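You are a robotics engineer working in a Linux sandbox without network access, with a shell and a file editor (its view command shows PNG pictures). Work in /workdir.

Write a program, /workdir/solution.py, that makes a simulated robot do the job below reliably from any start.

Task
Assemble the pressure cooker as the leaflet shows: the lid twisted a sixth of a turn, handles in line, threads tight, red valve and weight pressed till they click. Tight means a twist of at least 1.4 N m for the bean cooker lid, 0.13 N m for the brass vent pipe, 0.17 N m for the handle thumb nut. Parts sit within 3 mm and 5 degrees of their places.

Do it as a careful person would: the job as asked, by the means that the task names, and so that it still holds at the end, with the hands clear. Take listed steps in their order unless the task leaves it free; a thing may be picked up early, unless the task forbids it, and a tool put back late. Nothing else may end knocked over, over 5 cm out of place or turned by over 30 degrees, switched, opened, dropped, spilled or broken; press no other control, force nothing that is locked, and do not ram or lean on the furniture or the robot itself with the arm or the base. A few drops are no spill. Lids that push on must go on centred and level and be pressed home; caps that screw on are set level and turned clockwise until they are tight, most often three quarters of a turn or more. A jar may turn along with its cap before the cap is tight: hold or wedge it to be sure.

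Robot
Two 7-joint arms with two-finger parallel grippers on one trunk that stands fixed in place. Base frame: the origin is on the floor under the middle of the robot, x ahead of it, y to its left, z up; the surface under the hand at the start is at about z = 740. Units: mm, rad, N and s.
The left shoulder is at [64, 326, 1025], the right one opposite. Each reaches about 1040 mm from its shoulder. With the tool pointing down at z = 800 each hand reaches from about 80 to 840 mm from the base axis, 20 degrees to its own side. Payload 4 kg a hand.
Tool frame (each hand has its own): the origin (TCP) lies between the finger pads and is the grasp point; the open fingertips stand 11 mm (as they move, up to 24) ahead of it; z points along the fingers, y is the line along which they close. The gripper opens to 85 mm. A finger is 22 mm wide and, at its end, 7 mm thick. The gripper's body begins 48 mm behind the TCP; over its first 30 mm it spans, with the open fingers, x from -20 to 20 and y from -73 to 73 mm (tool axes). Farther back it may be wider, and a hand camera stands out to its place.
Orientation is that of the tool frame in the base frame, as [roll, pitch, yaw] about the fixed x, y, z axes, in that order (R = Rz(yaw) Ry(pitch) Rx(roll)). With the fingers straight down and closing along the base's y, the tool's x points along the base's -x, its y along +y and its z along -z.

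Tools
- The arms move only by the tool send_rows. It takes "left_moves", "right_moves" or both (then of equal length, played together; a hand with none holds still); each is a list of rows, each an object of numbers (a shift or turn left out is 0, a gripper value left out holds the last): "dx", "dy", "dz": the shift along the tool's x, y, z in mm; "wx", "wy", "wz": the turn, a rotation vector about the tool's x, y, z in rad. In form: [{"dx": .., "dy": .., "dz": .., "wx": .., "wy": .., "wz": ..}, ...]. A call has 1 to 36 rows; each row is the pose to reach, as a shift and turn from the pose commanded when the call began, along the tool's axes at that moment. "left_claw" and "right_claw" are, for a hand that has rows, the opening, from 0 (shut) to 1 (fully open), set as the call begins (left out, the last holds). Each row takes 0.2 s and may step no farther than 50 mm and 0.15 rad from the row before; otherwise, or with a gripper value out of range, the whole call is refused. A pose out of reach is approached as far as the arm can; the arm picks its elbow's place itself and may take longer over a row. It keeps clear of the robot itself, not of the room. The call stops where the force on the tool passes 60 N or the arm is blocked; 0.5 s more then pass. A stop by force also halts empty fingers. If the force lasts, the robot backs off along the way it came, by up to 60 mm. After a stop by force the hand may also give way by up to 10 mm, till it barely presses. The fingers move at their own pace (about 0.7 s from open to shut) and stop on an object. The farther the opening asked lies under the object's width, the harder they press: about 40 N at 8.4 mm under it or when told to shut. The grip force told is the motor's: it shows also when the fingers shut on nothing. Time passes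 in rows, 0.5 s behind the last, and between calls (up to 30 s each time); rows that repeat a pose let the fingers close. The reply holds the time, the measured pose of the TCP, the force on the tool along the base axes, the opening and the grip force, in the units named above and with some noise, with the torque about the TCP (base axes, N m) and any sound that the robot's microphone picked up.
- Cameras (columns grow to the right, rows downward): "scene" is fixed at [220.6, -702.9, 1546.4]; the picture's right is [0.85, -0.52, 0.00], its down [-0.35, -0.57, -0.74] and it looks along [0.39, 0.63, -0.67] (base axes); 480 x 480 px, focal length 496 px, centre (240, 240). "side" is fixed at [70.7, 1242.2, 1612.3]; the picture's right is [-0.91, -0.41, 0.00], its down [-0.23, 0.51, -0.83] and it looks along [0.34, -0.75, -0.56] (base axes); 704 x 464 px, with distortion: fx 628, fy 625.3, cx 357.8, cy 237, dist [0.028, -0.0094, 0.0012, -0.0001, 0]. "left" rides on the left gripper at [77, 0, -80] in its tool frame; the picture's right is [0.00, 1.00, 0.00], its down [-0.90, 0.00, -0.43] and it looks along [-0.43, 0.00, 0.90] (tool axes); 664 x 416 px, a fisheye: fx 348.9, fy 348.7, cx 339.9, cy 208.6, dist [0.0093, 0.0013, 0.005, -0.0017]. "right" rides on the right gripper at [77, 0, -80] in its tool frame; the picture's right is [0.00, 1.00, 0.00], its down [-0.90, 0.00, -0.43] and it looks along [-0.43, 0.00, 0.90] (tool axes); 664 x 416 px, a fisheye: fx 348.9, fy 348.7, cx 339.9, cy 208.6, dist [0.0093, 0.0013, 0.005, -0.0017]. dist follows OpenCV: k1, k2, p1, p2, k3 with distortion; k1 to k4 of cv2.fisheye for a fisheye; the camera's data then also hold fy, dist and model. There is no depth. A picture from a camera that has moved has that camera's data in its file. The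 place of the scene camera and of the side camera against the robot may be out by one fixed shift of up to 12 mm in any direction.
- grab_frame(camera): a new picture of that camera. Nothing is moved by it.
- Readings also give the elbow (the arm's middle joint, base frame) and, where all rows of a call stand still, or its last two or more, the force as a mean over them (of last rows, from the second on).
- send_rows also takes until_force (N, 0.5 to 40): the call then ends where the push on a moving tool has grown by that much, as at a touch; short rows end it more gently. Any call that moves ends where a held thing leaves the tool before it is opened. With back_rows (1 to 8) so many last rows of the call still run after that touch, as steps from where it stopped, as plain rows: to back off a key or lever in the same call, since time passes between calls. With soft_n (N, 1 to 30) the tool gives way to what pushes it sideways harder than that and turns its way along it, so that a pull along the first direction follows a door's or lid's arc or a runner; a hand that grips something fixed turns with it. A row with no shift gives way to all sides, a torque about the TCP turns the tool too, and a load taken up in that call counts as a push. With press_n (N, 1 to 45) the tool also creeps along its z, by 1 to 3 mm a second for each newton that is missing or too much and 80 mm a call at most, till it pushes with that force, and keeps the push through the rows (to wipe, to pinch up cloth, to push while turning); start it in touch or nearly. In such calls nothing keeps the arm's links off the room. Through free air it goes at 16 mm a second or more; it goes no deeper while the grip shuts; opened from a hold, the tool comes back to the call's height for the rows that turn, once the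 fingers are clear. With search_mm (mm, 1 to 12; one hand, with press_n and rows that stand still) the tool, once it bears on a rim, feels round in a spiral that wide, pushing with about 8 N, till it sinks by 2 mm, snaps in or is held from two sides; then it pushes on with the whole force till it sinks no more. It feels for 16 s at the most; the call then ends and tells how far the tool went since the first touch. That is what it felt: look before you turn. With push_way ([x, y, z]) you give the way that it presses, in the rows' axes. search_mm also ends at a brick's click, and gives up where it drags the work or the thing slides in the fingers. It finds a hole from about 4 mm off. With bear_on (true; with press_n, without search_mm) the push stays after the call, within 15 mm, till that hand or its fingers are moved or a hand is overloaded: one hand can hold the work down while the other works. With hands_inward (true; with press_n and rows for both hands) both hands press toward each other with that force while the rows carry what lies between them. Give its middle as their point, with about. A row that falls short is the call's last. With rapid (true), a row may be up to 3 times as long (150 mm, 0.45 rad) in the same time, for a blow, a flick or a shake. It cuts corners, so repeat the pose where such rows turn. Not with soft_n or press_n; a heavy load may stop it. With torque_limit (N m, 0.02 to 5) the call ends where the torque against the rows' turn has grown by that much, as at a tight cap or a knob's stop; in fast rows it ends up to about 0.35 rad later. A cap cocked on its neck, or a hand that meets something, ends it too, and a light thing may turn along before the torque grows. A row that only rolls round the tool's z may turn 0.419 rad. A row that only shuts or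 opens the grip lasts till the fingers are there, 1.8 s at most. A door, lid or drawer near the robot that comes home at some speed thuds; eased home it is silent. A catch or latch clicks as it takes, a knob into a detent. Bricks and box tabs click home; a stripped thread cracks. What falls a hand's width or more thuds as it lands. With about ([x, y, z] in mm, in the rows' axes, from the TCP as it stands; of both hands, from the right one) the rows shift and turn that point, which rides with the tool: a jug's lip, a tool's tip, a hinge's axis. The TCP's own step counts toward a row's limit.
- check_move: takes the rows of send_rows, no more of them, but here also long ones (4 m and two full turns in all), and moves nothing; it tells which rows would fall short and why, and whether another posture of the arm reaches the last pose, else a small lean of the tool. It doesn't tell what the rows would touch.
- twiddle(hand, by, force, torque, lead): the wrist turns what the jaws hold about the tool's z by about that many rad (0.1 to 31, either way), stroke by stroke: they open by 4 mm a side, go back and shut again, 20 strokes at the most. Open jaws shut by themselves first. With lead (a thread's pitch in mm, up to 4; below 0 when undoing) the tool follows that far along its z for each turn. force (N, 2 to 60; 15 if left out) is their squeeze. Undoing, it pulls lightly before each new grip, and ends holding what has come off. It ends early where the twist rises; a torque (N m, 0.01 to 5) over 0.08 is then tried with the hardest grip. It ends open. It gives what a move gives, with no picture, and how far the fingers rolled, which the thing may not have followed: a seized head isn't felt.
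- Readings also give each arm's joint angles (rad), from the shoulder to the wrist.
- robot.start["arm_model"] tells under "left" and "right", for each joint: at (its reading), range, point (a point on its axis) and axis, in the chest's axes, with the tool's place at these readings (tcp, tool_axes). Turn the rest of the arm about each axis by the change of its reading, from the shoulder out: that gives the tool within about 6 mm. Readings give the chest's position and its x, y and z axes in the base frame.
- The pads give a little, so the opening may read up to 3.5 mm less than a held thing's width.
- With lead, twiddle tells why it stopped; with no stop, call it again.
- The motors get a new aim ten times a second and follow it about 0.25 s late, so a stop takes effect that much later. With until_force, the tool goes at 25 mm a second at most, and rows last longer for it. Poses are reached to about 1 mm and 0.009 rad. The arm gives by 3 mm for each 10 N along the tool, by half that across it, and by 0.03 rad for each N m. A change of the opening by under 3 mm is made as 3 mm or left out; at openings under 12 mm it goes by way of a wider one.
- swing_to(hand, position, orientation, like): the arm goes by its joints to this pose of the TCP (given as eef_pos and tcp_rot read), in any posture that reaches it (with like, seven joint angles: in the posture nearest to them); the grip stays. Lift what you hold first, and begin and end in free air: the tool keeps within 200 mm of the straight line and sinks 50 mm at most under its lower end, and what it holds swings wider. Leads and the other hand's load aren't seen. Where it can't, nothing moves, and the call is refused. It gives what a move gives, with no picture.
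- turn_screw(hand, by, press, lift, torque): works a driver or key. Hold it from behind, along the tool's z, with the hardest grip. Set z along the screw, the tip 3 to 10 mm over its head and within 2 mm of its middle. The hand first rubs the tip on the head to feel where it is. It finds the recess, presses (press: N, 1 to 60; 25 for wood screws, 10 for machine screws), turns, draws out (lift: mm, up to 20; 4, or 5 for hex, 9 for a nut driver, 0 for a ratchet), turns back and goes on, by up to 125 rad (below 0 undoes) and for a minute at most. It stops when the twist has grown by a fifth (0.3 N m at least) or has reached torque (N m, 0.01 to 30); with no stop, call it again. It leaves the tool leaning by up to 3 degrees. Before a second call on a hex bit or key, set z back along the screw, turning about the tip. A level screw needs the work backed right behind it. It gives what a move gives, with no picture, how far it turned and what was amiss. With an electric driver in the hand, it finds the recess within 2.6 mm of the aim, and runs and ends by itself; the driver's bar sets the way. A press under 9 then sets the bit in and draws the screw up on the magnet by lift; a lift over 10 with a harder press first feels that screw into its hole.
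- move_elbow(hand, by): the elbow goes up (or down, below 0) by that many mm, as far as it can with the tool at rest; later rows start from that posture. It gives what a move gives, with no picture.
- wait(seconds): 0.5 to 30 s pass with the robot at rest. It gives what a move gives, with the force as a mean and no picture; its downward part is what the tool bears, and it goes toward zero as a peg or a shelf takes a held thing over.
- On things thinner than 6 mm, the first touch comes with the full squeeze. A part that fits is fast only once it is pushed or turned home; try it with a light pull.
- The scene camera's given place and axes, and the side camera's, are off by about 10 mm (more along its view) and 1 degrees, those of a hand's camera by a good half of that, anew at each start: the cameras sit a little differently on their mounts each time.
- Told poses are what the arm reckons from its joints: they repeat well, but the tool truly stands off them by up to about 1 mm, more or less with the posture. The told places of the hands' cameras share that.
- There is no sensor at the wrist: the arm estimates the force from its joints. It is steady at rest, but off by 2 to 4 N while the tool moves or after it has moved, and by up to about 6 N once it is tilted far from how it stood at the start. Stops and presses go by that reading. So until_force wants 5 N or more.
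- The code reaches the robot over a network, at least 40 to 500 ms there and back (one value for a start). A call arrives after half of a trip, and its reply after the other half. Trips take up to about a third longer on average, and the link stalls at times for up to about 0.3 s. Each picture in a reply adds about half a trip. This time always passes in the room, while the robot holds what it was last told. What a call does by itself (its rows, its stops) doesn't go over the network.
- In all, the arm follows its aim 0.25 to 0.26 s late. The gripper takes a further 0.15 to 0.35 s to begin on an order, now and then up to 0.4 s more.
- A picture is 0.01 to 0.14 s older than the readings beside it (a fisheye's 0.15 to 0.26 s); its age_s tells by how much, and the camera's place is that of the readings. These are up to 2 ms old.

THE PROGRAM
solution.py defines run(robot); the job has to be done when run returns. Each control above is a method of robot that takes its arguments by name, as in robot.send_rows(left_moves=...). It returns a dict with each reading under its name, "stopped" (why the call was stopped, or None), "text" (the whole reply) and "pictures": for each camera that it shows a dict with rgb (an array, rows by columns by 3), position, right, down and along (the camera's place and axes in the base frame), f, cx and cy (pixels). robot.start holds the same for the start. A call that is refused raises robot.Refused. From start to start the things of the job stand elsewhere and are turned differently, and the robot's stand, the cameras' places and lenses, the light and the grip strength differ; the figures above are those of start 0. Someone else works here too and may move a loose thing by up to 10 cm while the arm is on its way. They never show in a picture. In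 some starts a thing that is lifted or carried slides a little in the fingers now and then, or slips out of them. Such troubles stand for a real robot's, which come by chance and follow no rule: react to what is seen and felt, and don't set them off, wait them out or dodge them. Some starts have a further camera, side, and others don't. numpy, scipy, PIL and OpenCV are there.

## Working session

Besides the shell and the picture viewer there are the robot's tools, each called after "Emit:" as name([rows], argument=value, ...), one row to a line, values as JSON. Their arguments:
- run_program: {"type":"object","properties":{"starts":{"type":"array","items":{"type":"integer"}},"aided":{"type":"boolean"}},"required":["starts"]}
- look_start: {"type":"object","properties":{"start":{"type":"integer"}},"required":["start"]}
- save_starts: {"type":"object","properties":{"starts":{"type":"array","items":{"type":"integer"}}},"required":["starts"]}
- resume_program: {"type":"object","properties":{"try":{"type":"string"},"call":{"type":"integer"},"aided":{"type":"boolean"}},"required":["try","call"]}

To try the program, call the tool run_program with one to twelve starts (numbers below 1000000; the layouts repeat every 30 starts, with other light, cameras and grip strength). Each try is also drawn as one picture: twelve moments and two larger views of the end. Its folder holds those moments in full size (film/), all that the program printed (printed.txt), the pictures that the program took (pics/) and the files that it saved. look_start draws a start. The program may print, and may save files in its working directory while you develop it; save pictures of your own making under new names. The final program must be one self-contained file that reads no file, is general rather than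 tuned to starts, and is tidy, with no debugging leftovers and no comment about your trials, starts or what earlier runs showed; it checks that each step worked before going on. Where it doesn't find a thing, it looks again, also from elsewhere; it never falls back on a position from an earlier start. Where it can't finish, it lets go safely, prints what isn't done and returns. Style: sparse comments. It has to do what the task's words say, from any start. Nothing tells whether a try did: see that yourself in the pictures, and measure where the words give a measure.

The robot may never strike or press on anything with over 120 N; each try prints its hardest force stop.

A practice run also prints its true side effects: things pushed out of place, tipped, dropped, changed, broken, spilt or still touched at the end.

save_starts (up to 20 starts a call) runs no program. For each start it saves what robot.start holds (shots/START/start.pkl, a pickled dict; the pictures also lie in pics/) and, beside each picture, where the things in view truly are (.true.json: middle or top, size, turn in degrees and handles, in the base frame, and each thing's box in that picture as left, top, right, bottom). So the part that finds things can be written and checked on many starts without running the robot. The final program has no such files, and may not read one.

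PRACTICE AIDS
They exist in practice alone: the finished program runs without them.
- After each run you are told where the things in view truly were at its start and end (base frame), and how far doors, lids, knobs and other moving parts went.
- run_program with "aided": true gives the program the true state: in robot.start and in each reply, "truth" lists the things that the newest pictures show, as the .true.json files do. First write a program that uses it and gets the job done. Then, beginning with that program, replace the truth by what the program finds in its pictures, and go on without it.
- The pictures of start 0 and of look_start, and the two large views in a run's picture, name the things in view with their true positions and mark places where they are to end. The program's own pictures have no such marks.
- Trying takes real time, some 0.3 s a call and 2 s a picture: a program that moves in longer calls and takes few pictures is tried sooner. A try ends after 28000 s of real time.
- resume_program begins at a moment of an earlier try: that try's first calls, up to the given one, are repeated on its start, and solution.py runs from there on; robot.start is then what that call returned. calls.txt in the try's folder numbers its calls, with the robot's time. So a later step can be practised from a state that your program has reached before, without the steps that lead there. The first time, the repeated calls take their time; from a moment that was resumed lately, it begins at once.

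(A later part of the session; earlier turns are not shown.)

```bash
cd /workdir && wc -l dev/p[1-9]_*.py && cat dev/mk.sh && cat dev/p1_geom.py dev/p2_shape.py
```

```text
  106 dev/p1_geom.py
  116 dev/p2_shape.py
  235 dev/p3_view.py
  173 dev/p4_models.py
  192 dev/p5_arm.py
  227 dev/p6_scene.py
  147 dev/p7_look.py
  312 dev/p8_handle.py
  417 dev/p9_job.py
 1925 total
cd /workdir; cat dev/p[1-9]_*.py dev/dbg.py dev/full.py ${1:+dev/$1.py} > solution.py; python3 -m py_compile solution.py
import collections
import functools
import itertools
import math
import re

import cv2
import numpy as np
from scipy import ndimage
from scipy.linalg import block_diag
from scipy.spatial import cKDTree
from scipy.spatial.transform import Rotation

UP = np.array([0.0, 0.0, 1.0])
DEG = math.pi / 180


def unit(v):
    v = np.asarray(v, float)
    return v / (np.linalg.norm(v, axis=-1, keepdims=True) + 1e-12)


def norm(v):
    return float(np.linalg.norm(v))


def wrap(a):
    return (a + math.pi) % (2 * math.pi) - math.pi


def way(yaw):
    return np.array([math.cos(yaw), math.sin(yaw), 0.0])


def heading(v):
    return math.atan2(v[1], v[0])


def at(p, z):
    return np.array([p[0], p[1], z], float)


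def around(p, reach):
    return np.array([p[:2] - reach, p[:2] + reach])


def nearest(points, others):
    return cKDTree(others).query(points)[0].min() if len(others) else math.inf


def turn(vector):
    return Rotation.from_rotvec(np.asarray(vector, float)).as_matrix()


def turn_of(R):
    return Rotation.from_matrix(R).as_rotvec()


def turn_onto(a, b):
    axis = np.cross(a, b)
    if norm(axis) < 1e-6:
        axis = np.cross(a, [1.0, 0.1, 0.0]) * 1e-6
    return turn(unit(axis) * math.atan2(norm(axis), np.dot(a, b)))


class Pose:
    def __init__(self, p=(0, 0, 0), R=None):
        self.p = np.array(p, float)
        self.R = np.eye(3) if R is None else np.array(R, float)

    def __call__(self, points):
        return np.asarray(points, float) @ self.R.T + self.p

    def __matmul__(self, other):
        return Pose(self(other.p), self.R @ other.R)

    def __add__(self, shift):
        return Pose(self.p + shift, self.R)

    def __sub__(self, shift):
        return Pose(self.p - shift, self.R)

    @property
    def inv(self):
        return Pose(-self.R.T @ self.p, self.R.T)

    @property
    def yaw(self):
        return heading(self.R[:, 0])

    @property
    def axis(self):
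        return self.R[:, 2]

    @property
    def tilt(self):
        return math.acos(np.clip(self.R[2, 2], -1, 1))

    def turned(self, vector, about=None):
        about = self.p if about is None else about
        R = turn(vector)
        return Pose(about + R @ (self.p - about), R @ self.R)


def level(p, yaw=0.0):
    return Pose(p, turn(UP * yaw))


# ---------------------------------------------------------------- shapes

def rounded(x0, x1, y0, y1, r0, r1):
    """A rectangle's outline with corners of radius r0 at x0 and r1 at x1."""
    corners = (x1 - r1, y1 - r1, r1), (x0 + r0, y1 - r0, r0), (x0 + r0, y0 + r0, r0), (x1 - r1, y0 + r1, r1)
    return [(x + r * math.cos(a), y + r * math.sin(a))
            for k, (x, y, r) in enumerate(corners) for a in (k + np.linspace(0, 1, 7 if r else 1)) * math.pi / 2]


def slab(outline, *heights):
    return [[(x, y, z) for x, y in outline] for z in heights]


class Shape:
    """Convex pieces, for hiding, and samples on their edges and painted faces, for matching."""

    def __init__(self, spacing=1.5):
        self.spacing, self.pieces, self.rows, self.faces = spacing, [], [], collections.defaultdict(list)

    def line(self, a, b, n1, n2, sharp=True):
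        count = max(1, round(norm(b - a) / self.spacing))
        for s in (np.arange(count) + 0.5) / count:
            self.rows.append(np.r_[a + (b - a) * s, unit(b - a), n1, n2, sharp, norm(b - a) / count])

    def loft(self, rings, paint=None, edges=True):
        rings = np.array(rings, float)
        ahead = np.roll(rings, -1, 1)
        sides = unit(np.cross(ahead[:-1] - rings[:-1], rings[1:] - rings[:-1]))
        top = unit(np.cross(rings[0] - rings[0, 0], ahead[0] - rings[0, 0]).sum(0))
        normals = np.r_[sides.reshape(-1, 3), [-top, top]]
        points = np.r_[rings[:-1].reshape(-1, 3), [rings[0, 0], rings[-1, 0]]]
        self.pieces.append((normals, (normals * points).sum(1), rings.reshape(-1, 3)))
        for k, i in np.ndindex(*rings.shape[:2]) if edges else ():
            below, above = sides[k - 1, i] if k else -top, sides[k, i] if k < len(sides) else top
            self.line(rings[k, i], ahead[k, i], below, above, below @ above < 0.85)
            if k < len(sides):
                self.line(rings[k, i], rings[k + 1, i], sides[k, i - 1], above, sides[k, i - 1] @ above < 0.6)
            if paint and k < len(sides):
                self.faces[paint].append(np.r_[(rings[k:k + 2, i] + ahead[k:k + 2, i]).mean(0) / 2, above])
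            if paint and k in (0, len(sides)):
                self.faces[paint].append(np.r_[0.65 * rings[k, i] + 0.35 * rings[k].mean(0), top if k else -top])
        return self

    def outline(self, radius, z, x=0.0, count=None):
        count = count or int(np.clip(2 * math.pi * radius / self.spacing, 20, 120))
        a = (np.arange(count) + 0.5) * 2 * math.pi / count
        return np.c_[np.cos(a), np.sin(a), 0 * a] * radius / math.cos(math.pi / count) + [x, 0, z]

    def round(self, profile, paint=None, x=0.0, count=20, edges=True):
        return self.loft([self.outline(r, z, x, count) for r, z in profile], paint, edges)

    def box(self, xs, ys, zs, paint=None, edges=True):
        return self.loft(slab(rounded(*sorted(xs), *sorted(ys), 0, 0), *zs), paint, edges)

    def circle(self, radius, z, x=0.0, facing=UP, wall=0):
        """A round edge on a face; wall is 1 or -1 where the face ends there at an outer or inner wall."""
        ring = self.outline(radius, z, x)
        for a, b in zip(ring, np.roll(ring, -1, 0)):
            self.line(a, b, facing, wall * unit(np.cross(b - a, UP)) if wall else facing)
        return self

    def band(self, radius, z, paint):
        self.faces[paint] += [np.r_[point, UP] for point in self.outline(radius, z)]
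        return self

    def plus(self, other, place):
        both, rows = Shape(self.spacing), np.array(other.rows)
        rows[:, :12] = np.hstack([place(rows[:, :3])] + [rows[:, k:k + 3] @ place.R.T for k in (3, 6, 9)])
        both.pieces = self.pieces + [(n @ place.R.T, d + n @ place.R.T @ place.p, place(c)) for n, d, c in other.pieces]
        both.rows, both.faces = np.r_[self.rows, rows], self.faces
        return both

    def crosswise(self):
        """The shape with only those edges that tell a shift along x."""
        shape = Shape(self.spacing)
        shape.pieces, shape.rows = self.pieces, [row for row in self.rows if abs(row[3]) < 0.9]
        return shape

    def hides(self, eye, points, grow=-0.2):
        hidden = np.zeros(len(points), bool)
        for normals, offsets, _ in self.pieces:
            inside = offsets + grow - points @ normals.T
            closing = (eye - points) @ normals.T
            t = inside / np.where(np.abs(closing) < 1e-9, 1e-9, closing)
            hidden |= np.where(closing < 0, t, 0).max(1, initial=0) < np.where(closing >= 0, t, 1).min(1, initial=1)
        return hidden

    def contains(self, points):
        return self.hides(points, points, -1)

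    def edges(self, eye):
        """The edges seen from a point: places, directions, lengths, and the way outward where they are outline."""
        rows = self.rows = np.asarray(self.rows)
        sight = unit(eye - rows[:, :3])
        a, b = (sight * rows[:, 6:9]).sum(1), (sight * rows[:, 9:12]).sum(1)
        outward = unit(rows[:, 6:9] * np.abs(b)[:, None] + rows[:, 9:12] * np.abs(a)[:, None]) * (a * b < 0)[:, None]
        keep = (a * b < 0) | ((rows[:, 12] > 0) & (np.minimum(a, b) > 0.12))
        keep[keep] = ~self.hides(eye, rows[keep, :3])
        return rows[keep, :3], rows[keep, 3:6], rows[keep, 13], outward[keep]

    def cloud(self):
        """Points all over the surface."""
        parts = [np.asarray(rows)[:, :3] for rows in (self.rows, *self.faces.values())]
        for normals, offsets, corners in self.pieces:
            step = np.clip(np.ptp(corners, axis=0).max() / 12, 2.2, 4.5)
            lattice = np.array(list(itertools.product(*map(np.arange, corners.min(0) + 1, corners.max(0), [step] * 3))))
            depth = offsets - lattice @ normals.T
            i, k = np.nonzero((depth < 1.01 * step) & (depth.min(1) > 0)[:, None])
            skin = lattice[i] + normals[k] * depth[i, k, None]
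            parts += [corners, skin[(skin @ normals.T - offsets).max(1) < 0.1]]
        points = np.concatenate(parts)
        return points[np.unique(np.round(points / self.spacing), axis=0, return_index=True)[1]]
```

```bash
cd /workdir && cat dev/p3_view.py dev/p4_models.py
```

```text
# ---------------------------------------------------------------- the fingers and the camera

# A paint's warmth (red over green) and yellowness, as logarithms against the table's, and their spreads.
PAINTS = {"table": (0.0, 0.0, 0.06, 0.05), "steel": (0.17, -0.07, 0.06, 0.06), "black": (0.18, -0.09, 0.07, 0.07),
          "cream": (0.19, -0.01, 0.05, 0.05), "wood": (0.43, -0.02, 0.06, 0.06), "orange": (0.68, -0.07, 0.08, 0.07),
          "red": (1.25, -1.07, 0.23, 0.23), "brass": (0.32, 0.72, 0.13, 0.25)}


def tip_reach(gap):
    """How far the fingertips stand ahead of the TCP."""
    return -32.7 + math.sqrt(57.15 ** 2 - (gap / 2 - 5.6) ** 2)


@functools.lru_cache(64)
def finger_shape(gap, edges=False):
    shape, tip = Shape(1.0), tip_reach(gap)
    pad = rounded(tip - 37.7, tip, -11, 11, 0, 4.95)
    for s in (-1, 1):
        def ys(a, b):
            return sorted(s * (0.503 * gap - 0.2 + y) for y in (a, b))
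        shape.loft([[(x, y, z) for z, x in pad] for y in ys(0.24, 6.96)], edges=edges)
        shape.box((-8, 8), ys(6.96, 16), (tip - 45, tip - 7), edges=False)
        shape.box((-20, 20), ys(0, 48), (tip - 90, tip - 40.7), edges=False)
    shape.rows = [row for row in shape.rows if row[2] > tip - 33.7]
    return shape


def edge_field(rgb, blur):
    """Edge strength and doubled edge direction at each pixel."""
    soft = cv2.GaussianBlur(rgb, (0, 0), blur)
    gy, gx = np.gradient(soft, axis=(0, 1))
    field = np.dstack([(gy * gy - gx * gx).sum(2), -2 * (gx * gy).sum(2)])
    floor = ((9 + 0.075 * soft.mean(2)) / (0.8 + blur)) ** 2
    return (field / (floor + np.linalg.norm(field, axis=2))[..., None]).astype(np.float32)


class View:
    """A hand camera's picture; the camera's pose has x to the right, y down and z ahead."""

    def __init__(self, picture, tool, mount, gap, load=None):
        self.rgb = cv2.GaussianBlur(picture["rgb"].astype(np.float32), (0, 0), 0.6)
        self.focus = np.array([picture["f"], picture.get("fy", picture["f"])])
        self.centre = np.array([picture["cx"], picture["cy"]])
        self.dist = np.r_[np.asarray(picture["dist"])[3::-1], 1.0]
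        self.tool, self.camera, self.gap = tool, tool @ mount, gap
        self.held = [(SHAPES[load.name], tool @ load.pose)] if load else []

    @property
    def eye(self):
        return self.camera.p

    def project(self, points):
        q = (np.asarray(points, float) - self.eye) @ self.camera.R
        r = np.hypot(q[..., 0], q[..., 1]) + 1e-9
        angle = np.arctan2(r, q[..., 2])
        bent = angle * np.polyval(self.dist, np.minimum(angle, 1.4) ** 2)
        return q[..., :2] * (bent / r)[..., None] * self.focus + self.centre

    def ray(self, pixels):
        q = (np.asarray(pixels, float) - self.centre) / self.focus
        angle = bent = np.hypot(q[..., 0], q[..., 1]) + 1e-9
        for _ in range(4):
            angle = bent / np.polyval(self.dist, angle ** 2)
        return np.concatenate([q * (np.sin(angle) / bent)[..., None], np.cos(angle)[..., None]], -1) @ self.camera.R.T

    def within(self, pixels, margin=4):
        return ((pixels > margin) & (pixels < np.array(self.rgb.shape[1::-1]) - 1 - margin)).all(-1)

    def shows(self, points, grow=0.8):
        points, back = np.atleast_2d(points), self.tool.inv
        return self.within(self.project(points)) & ~finger_shape(self.gap).hides(back(self.eye), back(points), grow)

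    def sample(self, pixels, image=None):
        places = np.asarray(pixels, np.float32)
        return cv2.remap(self.rgb if image is None else image, places[..., 0], places[..., 1], cv2.INTER_LINEAR,
                         borderMode=cv2.BORDER_REPLICATE)

    def free(self):
        """A picture that is 1 where the camera sees past the fingers."""
        height, width = self.rgb.shape[:2]
        pixels = np.dstack(np.meshgrid(np.linspace(0, width, width // 4), np.linspace(0, height, height // 4)))
        free = self.shows(self.eye + 300 * self.ray(pixels.reshape(-1, 2)), 3.0).reshape(pixels.shape[:2])
        return cv2.resize(free.astype(np.float32), (width, height))

    def field(self):
        return edge_field(self.rgb, 1.3)

    def wide_field(self):
        return cv2.GaussianBlur(self.field, (0, 0), 3.5) * self.free[..., None]

    def roughly_shows(self, points, along):
        """For each of many outlines, the evidence from edges within some pixels of it."""
        pixels = self.project(points)
        x, y = np.moveaxis(unit(self.project(points + along * 0.1) - pixels), -1, 0)
        a, b = (ndimage.map_coordinates(self.wide_field[..., k], pixels.T[::-1], order=0).T for k in (0, 1))
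        return (a * (x * x - y * y) + b * 2 * x * y).mean(-1)

    def table(self):
        """The table's colour, which is the bluest wide surface."""
        colours = self.rgb[::4, ::4].reshape(-1, 3)
        colours = colours[(colours[:, 1] < 250) & (colours.min(1) > 45)]
        if len(colours) < 100:
            return np.array([146.0, 170.0, 178.0])
        blue = (colours[:, 2] - colours[:, 0]) / (colours.sum(1) + 30)
        return np.median(colours[np.abs(blue - np.quantile(blue, 0.96, method="lower")) < 0.02], 0)

    def paint(self, name, pixels):
        """How much the colour at each pixel is like a paint."""
        red, green, blue = np.moveaxis(np.log((self.sample(pixels) + 8) / (self.table + 8)), -1, 0)
        a, b, a_spread, b_spread = PAINTS[name]
        off = ((red - green - a) / a_spread) ** 2 + ((2 * green - red - blue - b) / b_spread) ** 2
        like = 1 / (1 + off ** 2 / 16)
        dark = np.clip(0.5 - 3 * (red + 0.35), 0, 1)
        return like * (dark if name == "black" else 1 - 0.5 * dark if name in ("steel", "cream") else 1)

    def steps(self, points, along, span):
        """The strongest colour steps across edges: their distances in pixels, strengths, and pixels per mm."""
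        across = unit(np.cross(points - self.eye, along))
        pixels = self.project(points)
        tangent = unit(self.project(points + along * 0.1) - pixels)
        normal = np.c_[-tangent[:, 1], tangent[:, 0]]
        scale = ((self.project(points + across * 0.1) - pixels) * normal).sum(1) * 10
        s = np.arange(-span - 1.5, span + 1.51, 0.5)
        line = pixels[:, None] + normal[:, None] * s[:, None]
        colours = sum(self.sample(line + tangent[:, None] * t) for t in (-0.9, 0, 0.9)) / 3
        g = np.linalg.norm(colours[:, 3:] - colours[:, :-3], axis=2)
        g /= 12 + 0.05 * (colours[:, 3:] + colours[:, :-3]).mean(2)
        a, b, c = g[:, :-2], g[:, 1:-1], g[:, 2:]
        peak = np.where((b > a) & (b >= c), b * b / (1 + b * b), 0)
        place = (s[2:-3] + 0.25) + 0.25 * np.clip((a - c) / np.minimum(a - 2 * b + c, -1e-9), -1, 1)
        best = np.argsort(-peak, 1)[:, :4]
        return np.take_along_axis(place, best, 1), np.take_along_axis(peak, best, 1), across * scale[:, None]


# ---------------------------------------------------------------- matching shapes to pictures

FLAT = (8, 8, 0.7, 1e-4, 1e-4, 0.1)
FREE = (8, 8, 2, 0.15, 0.15, 0.15)


def seen_edges(shape, pose, view, others=()):
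    """A shape's edges in a view, with their weights. With no shape, the outline of the fingers."""
    points, along, length, outward = (shape or finger_shape(view.gap, True)).edges(pose.inv(view.eye))
    points, along = pose(points), along @ pose.R.T
    sight = points - view.eye
    weight = length * np.linalg.norm(np.cross(along, sight), axis=1) / (sight ** 2).sum(1) * view.focus[0] / 3
    weight = np.minimum(weight, 2) * np.where(outward.any(1), 1, 0.7 if shape else 0)
    keep = (view.shows(points) if shape else view.within(view.project(points))) & (weight > 0)
    for other, place in (o for o in (*others, *view.held) if o[0] is not shape):
        keep[keep] = ~other.hides(place.inv(view.eye), place.inv(points[keep]), -0.4)
    return points[keep], along[keep], weight[keep], outward[keep] @ pose.R.T


def pull(places, strengths, moved, width):
    """Each sample's soft choice among its steps: the distance left in pixels, and how well it is met."""
    left = places - moved[:, None]
    w = strengths * np.exp(-0.5 * (left / width) ** 2)
    sharp = w * w + 1e-12
    return (sharp * left).sum(1) / sharp.sum(1), w.max(1)


def fit(shape, pose, views, slack=FLAT, spans=(6, 3, 2), others=(), frame=None, lean=1e-7):
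    """Moves a shape onto the edges in the views. Gives its pose and the share of its edges that are met.

    slack says how far it may shift and turn along the frame's axes, and lean how far the camera of the views
    may turn about the TCP. Others may hide it.
    """
    frame = block_diag(*[np.eye(3) if frame is None else frame] * 2, np.eye(3))
    stiff = frame @ np.diag(np.r_[slack, [lean] * 3] ** -2.0) @ frame.T
    gone, score = np.zeros(9), 0.0
    for span in spans:
        found = []
        for view in views:
            points, along, weight, _ = seen_edges(shape, pose, view, others)
            if len(points) > 3:
                places, strengths, across = view.steps(points, along, span)
                J = np.c_[across, np.cross(points - pose.p, across), np.cross(across, points - view.tool.p) @ view.tool.R]
                found.append((places, strengths, J, weight))
        if sum(len(f[0]) for f in found) < 20:
            return pose, 0.0
        places, strengths, J, weight = map(np.concatenate, zip(*found))
        step = np.zeros(9)
        for width in np.geomspace(span * 0.6, max(0.6, span * 0.2), 7):
            left, met = pull(places, strengths, J @ step, width)
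            Jw = J.T * (met * weight)
            step += np.linalg.solve(Jw @ J + stiff, Jw @ left - stiff @ (gone + step))
        pose, gone = (pose + step[:3]).turned(step[3:6]), gone + step
        for view in views:
            view.camera = view.camera.turned(view.tool.R @ step[6:], view.tool.p)
        score = np.average(pull(places, strengths, J @ step, 0.8)[1], weights=weight)
    return pose, float(score)


def grid(*ranges):
    return np.array(list(itertools.product(*(np.arange(-int(r / s), int(r / s) + 1) * s for r, s in ranges))), float)


def scan(shape, pose, views, shifts, most=60, bias=0.15):
    """Tries a shape at many small shifts. Gives the most evidence from edges and the pose that has it."""
    total = np.zeros(len(shifts))
    for view in views:
        points, along, weight, _ = seen_edges(shape, pose, view)
        if len(points) > 8:
            pick = np.searchsorted(np.cumsum(weight), (np.arange(most) + 0.5) / most * weight.sum())
            points, pixels = points[pick], view.project(points[pick])
            x, y = unit(view.project(points + along[pick] * 0.1) - pixels).T
            rates = view.project(points + np.eye(3)[:, None]) - pixels
            field = view.sample(pixels + np.tensordot(shifts, rates, 1), view.field)
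            total += (field[..., 0] * (x * x - y * y) + field[..., 1] * 2 * x * y - bias).mean(1) * weight.sum()
    return total.max(), pose + shifts[np.argmax(total)]


def best_scan(shape, poses, views, shifts, most=60):
    return max((scan(shape, pose, views, shifts, most) for pose in poses), key=lambda t: t[0])[1]


def painted(shape, pose, views):
    """How much more of its paints there is on a shape than just around it."""
    gains = []
    for view, (paint, faces) in itertools.product(views, shape.faces.items()):
        eye, faces = pose.inv(view.eye), np.asarray(faces)
        inside = faces[(unit(eye - faces[:, :3]) * faces[:, 3:]).sum(1) > 0.4, :3]
        inside = pose(inside[~shape.hides(eye, inside)])
        rim, _, _, outward = seen_edges(shape, pose, view)
        around = (rim + 3 * outward)[outward.any(1)]
        inside, around = inside[view.shows(inside)], around[~shape.hides(eye, pose.inv(around), 1.5)]
        inside, around = (view.paint(paint, view.project(p)[None])[0] if len(p) else [0] for p in (inside, around))
        gains.extend(inside - np.mean(around))
    return max(0.0, np.mean(gains or [0]))


# ---------------------------------------------------------------- the things (origin in the middle of the foot)

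TABLE = 740.0
POT_TOP, POT_LEDGE, LID_Z = 123.0, 117.0, 116.0
BOSS_TOP, PLATE_TOP, STUD_X, PIN_X, SOCKET_X = 41.5, 35.8, 75.0, 135.0, -55.0
PEG = np.array([-55.0, 0.0, 18.0])
LEAFLET = (grid((144, 4), (205, 5)) + [152, 0]) @ [[0.45, 0, 0.893], [0, 1, 0]]

SHAPES = {
    "pot": Shape(4.0).circle(102.2, POT_TOP).circle(86.9, 116.1).band(94, POT_LEDGE, "steel")
    .loft(slab(rounded(112.3, 245.3, -14.3, 14.3, 4, 9), 85, 99)).round([(86, 0), (86, 105)], edges=False),
    "lid": Shape(2.0).circle(106.8, 15.3).band(92, 20, "steel")
    .round([(105, 0), (105, 15), (80, 22.5), (50, 28.3), (10, 31.5)], count=24, edges=False)
    .round([(15.2, 33), (14.15, BOSS_TOP)], "steel", count=32).round([(3.6, BOSS_TOP), (3.6, 53)])
    .round([(10.3, 26), (10.3, 39.1)], "steel", SOCKET_X, 32).circle(5.67, 39.1, SOCKET_X)
    .box((52, 164.8), (-10.45, 10.45), (PLATE_TOP - 3, PLATE_TOP), "steel")
    .round([(2.55, PLATE_TOP), (2.55, 65.7)], x=STUD_X).round([(2.2, PLATE_TOP), (2.2, 46)], x=PIN_X),
    "ring": Shape(4.0).circle(98, 9.5, wall=1).circle(88, 9.5, wall=-1).band(93, 9.5, "cream")
    .circle(98, 0, facing=-UP, wall=1).circle(88, 0, facing=-UP, wall=-1),
    "board": Shape(3.0).box((-140, 140), (-35, 35), (0, 10), "wood").round([(8, 10), (8, 20)], x=-110)
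    .circle(5, 20, -110).round([(3.3, 10), (3.3, 26)], x=PEG[0], edges=False),
    "handle": Shape(2.0).loft(slab(rounded(-16.7, 170, -14.9, 14.9, 7, 10), 0, 17.6), "black")
    .circle(3.3, 17.6).circle(3.3, 17.6, PIN_X - STUD_X).circle(3.3, 0, facing=-UP).circle(3.3, 0, PIN_X - STUD_X, -UP),
    "weight": Shape().round([(13.4, 0), (13.4, 13.8)], "steel", count=36).circle(4.6, 0, facing=-UP)
    .round([(15.8, 13.8), (15.8, 27.5), (12.1, 31.9)], "black", count=36),
    "valve": Shape().round([(3, 0), (4.5, 2), (4.5, 7.4)], "red")
    .round([(8.75, 7.4), (8.75, 17.7), (7.3, 20.2)], "red", count=28),
    "pipe": Shape().round([(9.5, 0), (9.5, 14)], "brass", count=6).circle(4, 0, facing=-UP)
    .round([(3.75, 14), (3.75, 33.5), (2, 36)], "brass", count=14),
    "washer": Shape().round([(11.2, 0), (11.2, 2.7)], "orange", count=32).circle(4.4, 2.7).circle(4.4, 0, facing=-UP),
    "nut": Shape().round([(12.2, 0), (12.2, 11.8)], "steel", count=32).circle(3, 11.8).circle(3, 0, facing=-UP),
}

COOKER = np.r_[SHAPES["pot"].cloud, SHAPES["lid"].cloud + UP * LID_Z,
               SHAPES["handle"].cloud + [STUD_X, 0, LID_Z + PLATE_TOP]][::5]

# How a thing looks from above: a stadium of a radius and a straight half length, at a point of the thing,
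# painted so far inward; the tilts in which it may lie, and the score from which on it counts as seen.
Kind = collections.namedtuple("Kind", "paint middle radius half wall tilts least")
ANY_TILT = (0, 22, 45, 68, 90, 112, 135, 158, 180)
KINDS = {
    "pot": Kind("steel", (0, 0, 122), 102, 0, 15, (), 0.25),
    "lid": Kind("steel", (0, 0, 15), 107, 0, 40, (), 0.15),
    "ring": Kind("cream", (0, 0, 9), 98, 0, 10, (), 0.25),
    "board": Kind("wood", (0, 0, 10), 35, 107, 35, (), 0.3),
    "handle": Kind("black", (76.5, 0, 14), 15, 79, 15, (), 0.3),
    "weight": Kind("black", (0, 0, 16), 15.5, 0, 16, ANY_TILT, 0.2),
    "valve": Kind("red", (0, 0, 10), 9, 0, 9, ANY_TILT, 0.3),
    "pipe": Kind("brass", (0, 0, 11), 10, 0, 10, ANY_TILT, 0.3),
    "washer": Kind("orange", (0, 0, 1.4), 11.2, 0, 7, ANY_TILT[:5], 0.2),
    "nut": Kind("steel", (0, 0, 6), 12.2, 0, 9, ANY_TILT[:5], 0.25),
}
SMALL = [name for name, kind in KINDS.items() if kind.tilts]


def middle(name, pose):
    return pose(KINDS[name].middle)


# ---------------------------------------------------------------- searching

def stencil(kind, yaw, step):
    """Weights for the two edge channels and the paint of a chart."""
    span = np.arange(-int((kind.half + kind.radius + 10) / step), int((kind.half + kind.radius + 10) / step) + 1) * step
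    z = (span + 1j * span[:, None]) * np.exp(-1j * yaw)
    off = z - np.clip(z.real, -kind.half, kind.half)
    d = np.abs(off) - kind.radius
    edge = np.exp(-0.5 * (d / 1.8) ** 2) + (kind.wall < kind.radius < 105) * np.exp(-0.5 * ((d + kind.wall) / 1.8) ** 2)
    edge = -edge / edge.sum() * np.exp(2j * (np.angle(off) + yaw))
    inside, outside = (d < 0) & (d > -kind.wall), (d > 2) & (d < 9)
    return np.dstack([edge.real, edge.imag, 0.5 * (inside / inside.sum() - outside / outside.sum())])


def sightings(kind, views, height, low, high, step=2.0):
    """Lays the views over each other on a level plane. Gives the best places for a kind: response, point, yaw."""
    margin = kind.half + kind.radius + 10
    xs, ys = (np.arange(a - margin, b + margin, step) for a, b in zip(low, high))
    points = np.dstack([*np.meshgrid(xs, ys), np.full((len(ys), len(xs)), height)])
    chart, total = np.zeros(points.shape), np.zeros(points.shape[:2])
    for view in views:
        pixels = view.project(points)
        weight = view.sample(pixels, view.free) * view.within(pixels, 1) * unit(view.eye - points)[..., 2] ** 5
        chart += np.dstack([edge_field(view.sample(pixels), 0.8), view.paint(kind.paint, pixels)]) * weight[..., None]
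        total += weight
    chart /= total[..., None] + 0.03
    best, yaws = np.full(total.shape, -1.0), np.zeros(total.shape)
    for yaw in np.arange(0, 180, 5 if kind.half else 180) * DEG:
        weights = stencil(kind, yaw, step)
        response = sum(cv2.filter2D(chart[..., k], -1, weights[..., k], borderType=cv2.BORDER_CONSTANT) for k in range(3))
        yaws[response > best] = yaw
        best = np.maximum(best, response)
    peaks = (best == ndimage.maximum_filter(best, 13)) & (best > 0.1)
    peaks &= ((points[..., :2] > low) & (points[..., :2] < high)).all(2)
    return list(zip(best[peaks], points[peaks], yaws[peaks]))


def outline_of(name):
    """Points on a large thing's upper outline, from its middle, and the outline's direction there."""
    kind, rows = KINDS[name], np.asarray(SHAPES[name].rows)
    x, y, z = (rows[:, :3] - kind.middle).T
    rows = rows[(np.hypot(np.maximum(np.abs(x) - kind.half, 0), y) > kind.radius - 2) & (np.abs(z - 2) < 2)]
    return rows[::len(rows) // 32, :3] - kind.middle, rows[::len(rows) // 32, 3:6]


def resting(foot, below, point, oblong):
    """For each yaw, the places and attitudes near a point in which a foot comes to rest on the points below."""
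    heights, spots = np.full((201, 201), TABLE), grid((176, 8), (176, 8))
    cells = np.clip(np.round((below - point)[:, :2] / 4).astype(int) + 100, 0, 200)
    np.maximum.at(heights, tuple(cells.T), below[:, 2])
    heights = ndimage.maximum_filter(heights, 2)
    leans = turn([(a, b, 0) for a, b in grid((0 if oblong else 1.25, 0.125), (1.25, 0.125)) if a * a + b * b < 1.6])
    for yaw in np.arange(0, 180, 6 if oblong else 180) * DEG:
        turns, z = turn(UP * yaw) @ leans, []
        for points in foot @ turns.transpose(0, 2, 1):
            cells = np.round((points[:, :2] + spots[:, None]) / 4).astype(int) + 100
            z.append((heights[cells[..., 0], cells[..., 1]] - points[:, 2]).max(1))
        k, i = np.nonzero(z < np.min(z, 0) + 7)
        yield np.c_[spots[i] + point[:2], np.array(z)[k, i]], turns[k]


def table_chart(views, glare=256):
    """Points on the table's plane, how many views show each, and how many as table. Glare counts as table too."""
    points = np.dstack([*np.meshgrid(np.arange(300, 1100, 4), np.arange(-800, 800, 4)), np.full((400, 200), TABLE)])
    shown, plain = np.zeros((2, *points.shape[:2]))
    for view in views:
        pixels = view.project(points)
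        seen = (view.sample(pixels, view.free) > 0.9) & view.within(pixels)
        shown += seen
        plain += seen & ((view.paint("table", pixels) > 0.6) | (view.sample(pixels)[..., 1:].min(2) > glare))
    return points, shown, plain


def best_stretch(values):
    """The slice with the greatest sum."""
    total = np.r_[0, np.cumsum(values)]
    end = 1 + np.argmax((total - np.minimum.accumulate(total))[1:])
    return slice(np.argmin(total[:end]), end)


def table_area(views):
    """The corners of the table's near part."""
    points, shown, plain = (chart[:, :150] for chart in table_chart(views, 245))
    votes = np.where(plain > 0.3 * shown, 1, -0.5) * (shown > 0)
    xs = best_stretch(votes[np.abs(points[:, 0, 1]) < 450].sum(0))
    table = points[best_stretch(votes[:, xs].sum(1)), xs, :2]
    return np.array([table[0, 0] - 4, table[-1, -1] + 4])


def leaflet_foot(views):
    """The pose of the leaflet, from where its foot cuts off the view of the table."""
    points, shown, plain = table_chart(views)
    share, span, found = (plain + 0.05) / (shown + 0.1), np.arange(-260, 261, 4), []
    for yaw in np.arange(-40, 41, 2) * DEG:
        z = (span + 1j * span[:, None]) * np.exp(-1j * yaw)
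        sheet = (np.abs(z.real - 20) < 20) & (np.abs(z.imag) < 210)
        border = (np.abs(z.real - 10) < 30) & (np.abs(z.imag) < 250) & ~sheet
        response = cv2.filter2D(share, -1, border / border.sum() - sheet / sheet.sum()) * (points[..., 0] > 700)
        found.append((response.max(), level(points.reshape(-1, 3)[response.argmax()], yaw)))
    return max(found, key=lambda t: t[0])[1]


def attitudes(kind):
    for tilt in np.array(kind.tilts) * DEG:
        count = round(20 * math.sin(tilt))
        for yaw in np.arange(count) * 2 * math.pi / count if count else np.array([0, 20, 40]) * DEG:
            yield turn(UP * yaw) @ turn([0, tilt, 0])


def best_views(views, point, count=3):
    views = [view for view in views if view.shows(point, 4.0)[0]]
    return sorted(views, key=lambda view: norm(view.eye - point) / unit(view.eye - point)[2])[:count]
```

```bash
cd /workdir && cat dev/p5_arm.py
```

```text
# ---------------------------------------------------------------- the arms

FACING_DOWN = np.diag([1.0, -1.0, -1.0])
ROW_KEYS = ("dx", "dy", "dz", "wx", "wy", "wz")


class Trouble(Exception):
    """A step did not work out."""


def hand(p, yaw, pitch=0.0):
    """A tool pose: fingers down, the camera toward yaw; with pitch the fingers lean that way, the camera on top."""
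    return Pose(p, turn(UP * yaw) @ turn([0, -pitch, 0]) @ FACING_DOWN)


def row(shift=(0, 0, 0), vector=(0, 0, 0)):
    return dict(zip(ROW_KEYS, map(float, np.r_[shift, vector])))


class Arm:
    def __init__(self, link, name):
        self.link, self.name, self.side = link, name, 1 if name == "left" else -1
        start = link.robot.start
        model, chest = start["arm_model"][name], np.array(start["chest position"])
        self.zero, self.limits = np.array(model["at"]), np.array(model["range"])
        self.points, self.axes = np.array(model["point"]) + chest, unit(model["axis"])
        self.tip = Pose(np.array(model["tcp"]) + chest, Rotation.from_matrix(np.transpose(model["tool_axes"])).as_matrix())
        self.shoulder = at(self.points[0], self.points[1, 2])
        self.home = hand([430, self.side * 460, 1080], self.side * 0.3)
        self.mount, self.load, self.trimmed, self.aim = None, None, False, self.pose

    def read(self, key):
        return np.array(self.link.readings[f"{self.name}_{key}"], float)

    @property
    def pose(self):
        return Pose(self.read("eef_pos"), Rotation.from_euler("xyz", self.read("tcp_rot")).as_matrix())

    @property
    def gap(self):
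        return float(np.clip(self.read("finger_gap"), 0, 86))

    @property
    def force(self):
        return self.read("ft_force")

    def bearing(self, p):
        return heading(p[:2] - self.shoulder[:2])

    def span(self, p):
        return norm(p[:2] - self.shoulder[:2])

    def forward(self, joints):
        place, points, axes = Pose(), [], []
        for point, axis, R in zip(self.points, self.axes, turn(self.axes * (joints - self.zero)[:, None])):
            points.append(place(point))
            axes.append(place.R @ axis)
            place = place @ Pose(point - R @ point, R)
        return place @ self.tip, np.array(points), np.array(axes)

    def posture(self, pose):
        """Joint angles for a pose with the elbow on top, or None where the arm would be near a limit."""
        wrist = pose([0, 0, -309.5])
        reach, bearing = norm(wrist - self.shoulder), self.bearing(wrist)
        if not 270 < reach < 727:
            return None
        upper, fore = 420.8, 314.3
        elbow = math.acos((reach ** 2 - upper ** 2 - fore ** 2) / (2 * upper * fore))
        lean = math.atan2(self.span(wrist), wrist[2] - self.shoulder[2])
        lean -= math.atan2(fore * math.sin(elbow), upper + fore * math.cos(elbow))
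        forearm = turn(UP * bearing) @ turn([0, lean + elbow, 0])
        a, b, c = Rotation.from_matrix(forearm.T @ pose.R @ turn(UP * math.pi)).as_euler("ZYZ")
        if not 0.3 < b < 1.98 or abs(a) > 2.2 or abs(c) > 2.7:
            return None
        return np.array([-self.side * bearing, lean, 0, elbow, self.side * a, b, self.side * c])

    def reaches(self, *poses):
        return all(self.posture(pose) is not None for pose in poses)

    def send(self, rows, opening=None, **more):
        more[self.name + "_moves"] = rows
        if opening is not None:
            more[self.name + "_claw"] = float(np.clip(opening / 85, 0, 1))
        reply = self.link.call("send_rows", **more)
        last = [rows[-1][key] for key in ROW_KEYS]
        self.aim = self.aim @ Pose(last[:3], turn(last[3:]))
        if reply["stopped"] or "press_n" in more or "about" in more:
            self.aim = self.pose
        elif norm(last[:3]) > 2 and rows[-1] == rows[-2:][0] and "until_force" not in more and norm(self.force) < 12:
            shift, twist = self.pose.p - self.aim.p, turn_of(self.pose.R @ self.aim.R.T)
            self.aim = (self.aim + shift * (0.9 if norm(last[:3]) > 45 or norm(shift) > 3 else 0.5)).turned(twist / 2)
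        return reply

    def split(self, pose):
        """A pose's lean from straight down, and its yaw from the arm's bearing."""
        lean = turn_onto(-UP, pose.axis)
        return turn_of(lean), wrap(heading(lean.T @ pose.R[:, 0]) - self.bearing(pose.p))

    def strain(self, pose):
        lean, yaw = self.split(pose)
        return self.span(pose.p) / 40 + abs(yaw) + 12 * norm(lean)

    def route(self, start, goal, step, pivot=None):
        (lean0, yaw0), (lean1, yaw1) = self.split(start), self.split(goal)
        yaw0, yaw1 = yaw0 + self.bearing(start.p), yaw1 + self.bearing(goal.p)
        pivot = np.zeros(3) if pivot is None else pivot
        swing = abs(yaw1 - yaw0) + norm(lean1 - lean0)
        count = max(1, math.ceil(max((norm(goal.p - start.p) + swing * norm(pivot)) / step, swing / 0.13)))
        poses = []
        for s in np.arange(1, count + 1) / count:
            R = turn(lean0 + s * (lean1 - lean0)) @ hand(UP, yaw0 + s * (yaw1 - yaw0)).R
            poses.append(Pose(start(pivot) + s * (goal(pivot) - start(pivot)) - R @ pivot, R))
        return poses

    def move(self, *goals, step=40.0, opening=None, settle=2, pivot=None, **more):
        """Moves through the goals in straight lines. Gives the reply of the last call."""
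        poses, start = [], self.aim
        for goal in goals:
            poses += self.route(start, goal, step, pivot)
            start = goal
        for k in range(0, len(poses), 18):
            part = [self.aim.inv @ pose for pose in poses[k:k + 18]]
            rows = [row(pose.p, turn_of(pose.R)) for pose in part]
            reply = self.send(rows + rows[-1:] * (2 if poses[k + 18:] else settle), opening, **more)
            if reply["stopped"]:
                break
            if norm(self.pose.p - poses[k:k + 18][-1].p) > 10 + 0.03 * norm(part[-1].p):
                raise Trouble(f"the {self.name} arm fell short")
        return reply

    def go(self, *goals, **more):
        """A move through free air."""
        stopped = self.move(*goals, **more)["stopped"]
        if stopped:
            raise Trouble(f"the {self.name} arm was stopped: {stopped}")

    def approach(self, goal):
        """Comes down to a goal in short moves, each of which corrects what the one before has missed."""
        for height in (9, 4.5, 0):
            self.go(goal + UP * height, step=15)

    def rest(self, rows=2, **more):
        return self.send([row()] * rows, **more)

    def jaws(self, opening):
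        self.send([row()], opening)
        self.rest()
        return self.gap

    def swing(self, pose):
        self.link.call("swing_to", hand=self.name, position=pose.p.tolist(), like=self.posture(pose).tolist(),
                       orientation=Rotation.from_matrix(pose.R).as_euler("xyz").tolist())
        self.aim = pose

    def look(self):
        picture = self.link.call("grab_frame", camera=self.name)["pictures"][self.name]
        if self.mount is None:
            axes = Rotation.from_matrix(np.transpose([picture[k] for k in ("right", "down", "along")]))
            self.mount = self.pose.inv @ Pose(picture["position"], axes.as_matrix())
        return View(picture, self.pose, self.mount, self.gap, self.load)

    def calibrate(self):
        """Finds where the camera truly sits from its view of the fingers."""
        views = []
        for opening in (42, 85):
            self.jaws(opening)
            views.append(self.look())
        tool = self.pose
        shifts = grid((14, 1), (14, 1), (24, 2)) @ views[0].camera.R.T
        guess = tool
        for _ in range(2):
            guess = scan(None, guess, views, shifts, 50)[1]
        found, score = fit(None, guess, views, (10, 10, 10, 0.006, 0.006, 0.006), (6, 4, 2.5, 2, 2))
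        if score > 0.4:
            self.mount = found.inv @ tool @ self.mount
        return score > 0.4


class Link:
    def __init__(self, robot):
        self.robot, self.readings, self.clicked = robot, dict(robot.start), False

    def call(self, name, **arguments):
        try:
            reply = getattr(self.robot, name)(**arguments)
        except self.robot.Refused as refusal:
            raise Trouble(f"{name} was refused: {refusal}") from None
        self.readings.update(reply)
        self.clicked |= bool(re.search("heard:.*(snap|click)", reply.get("text", "")))
        return reply
```

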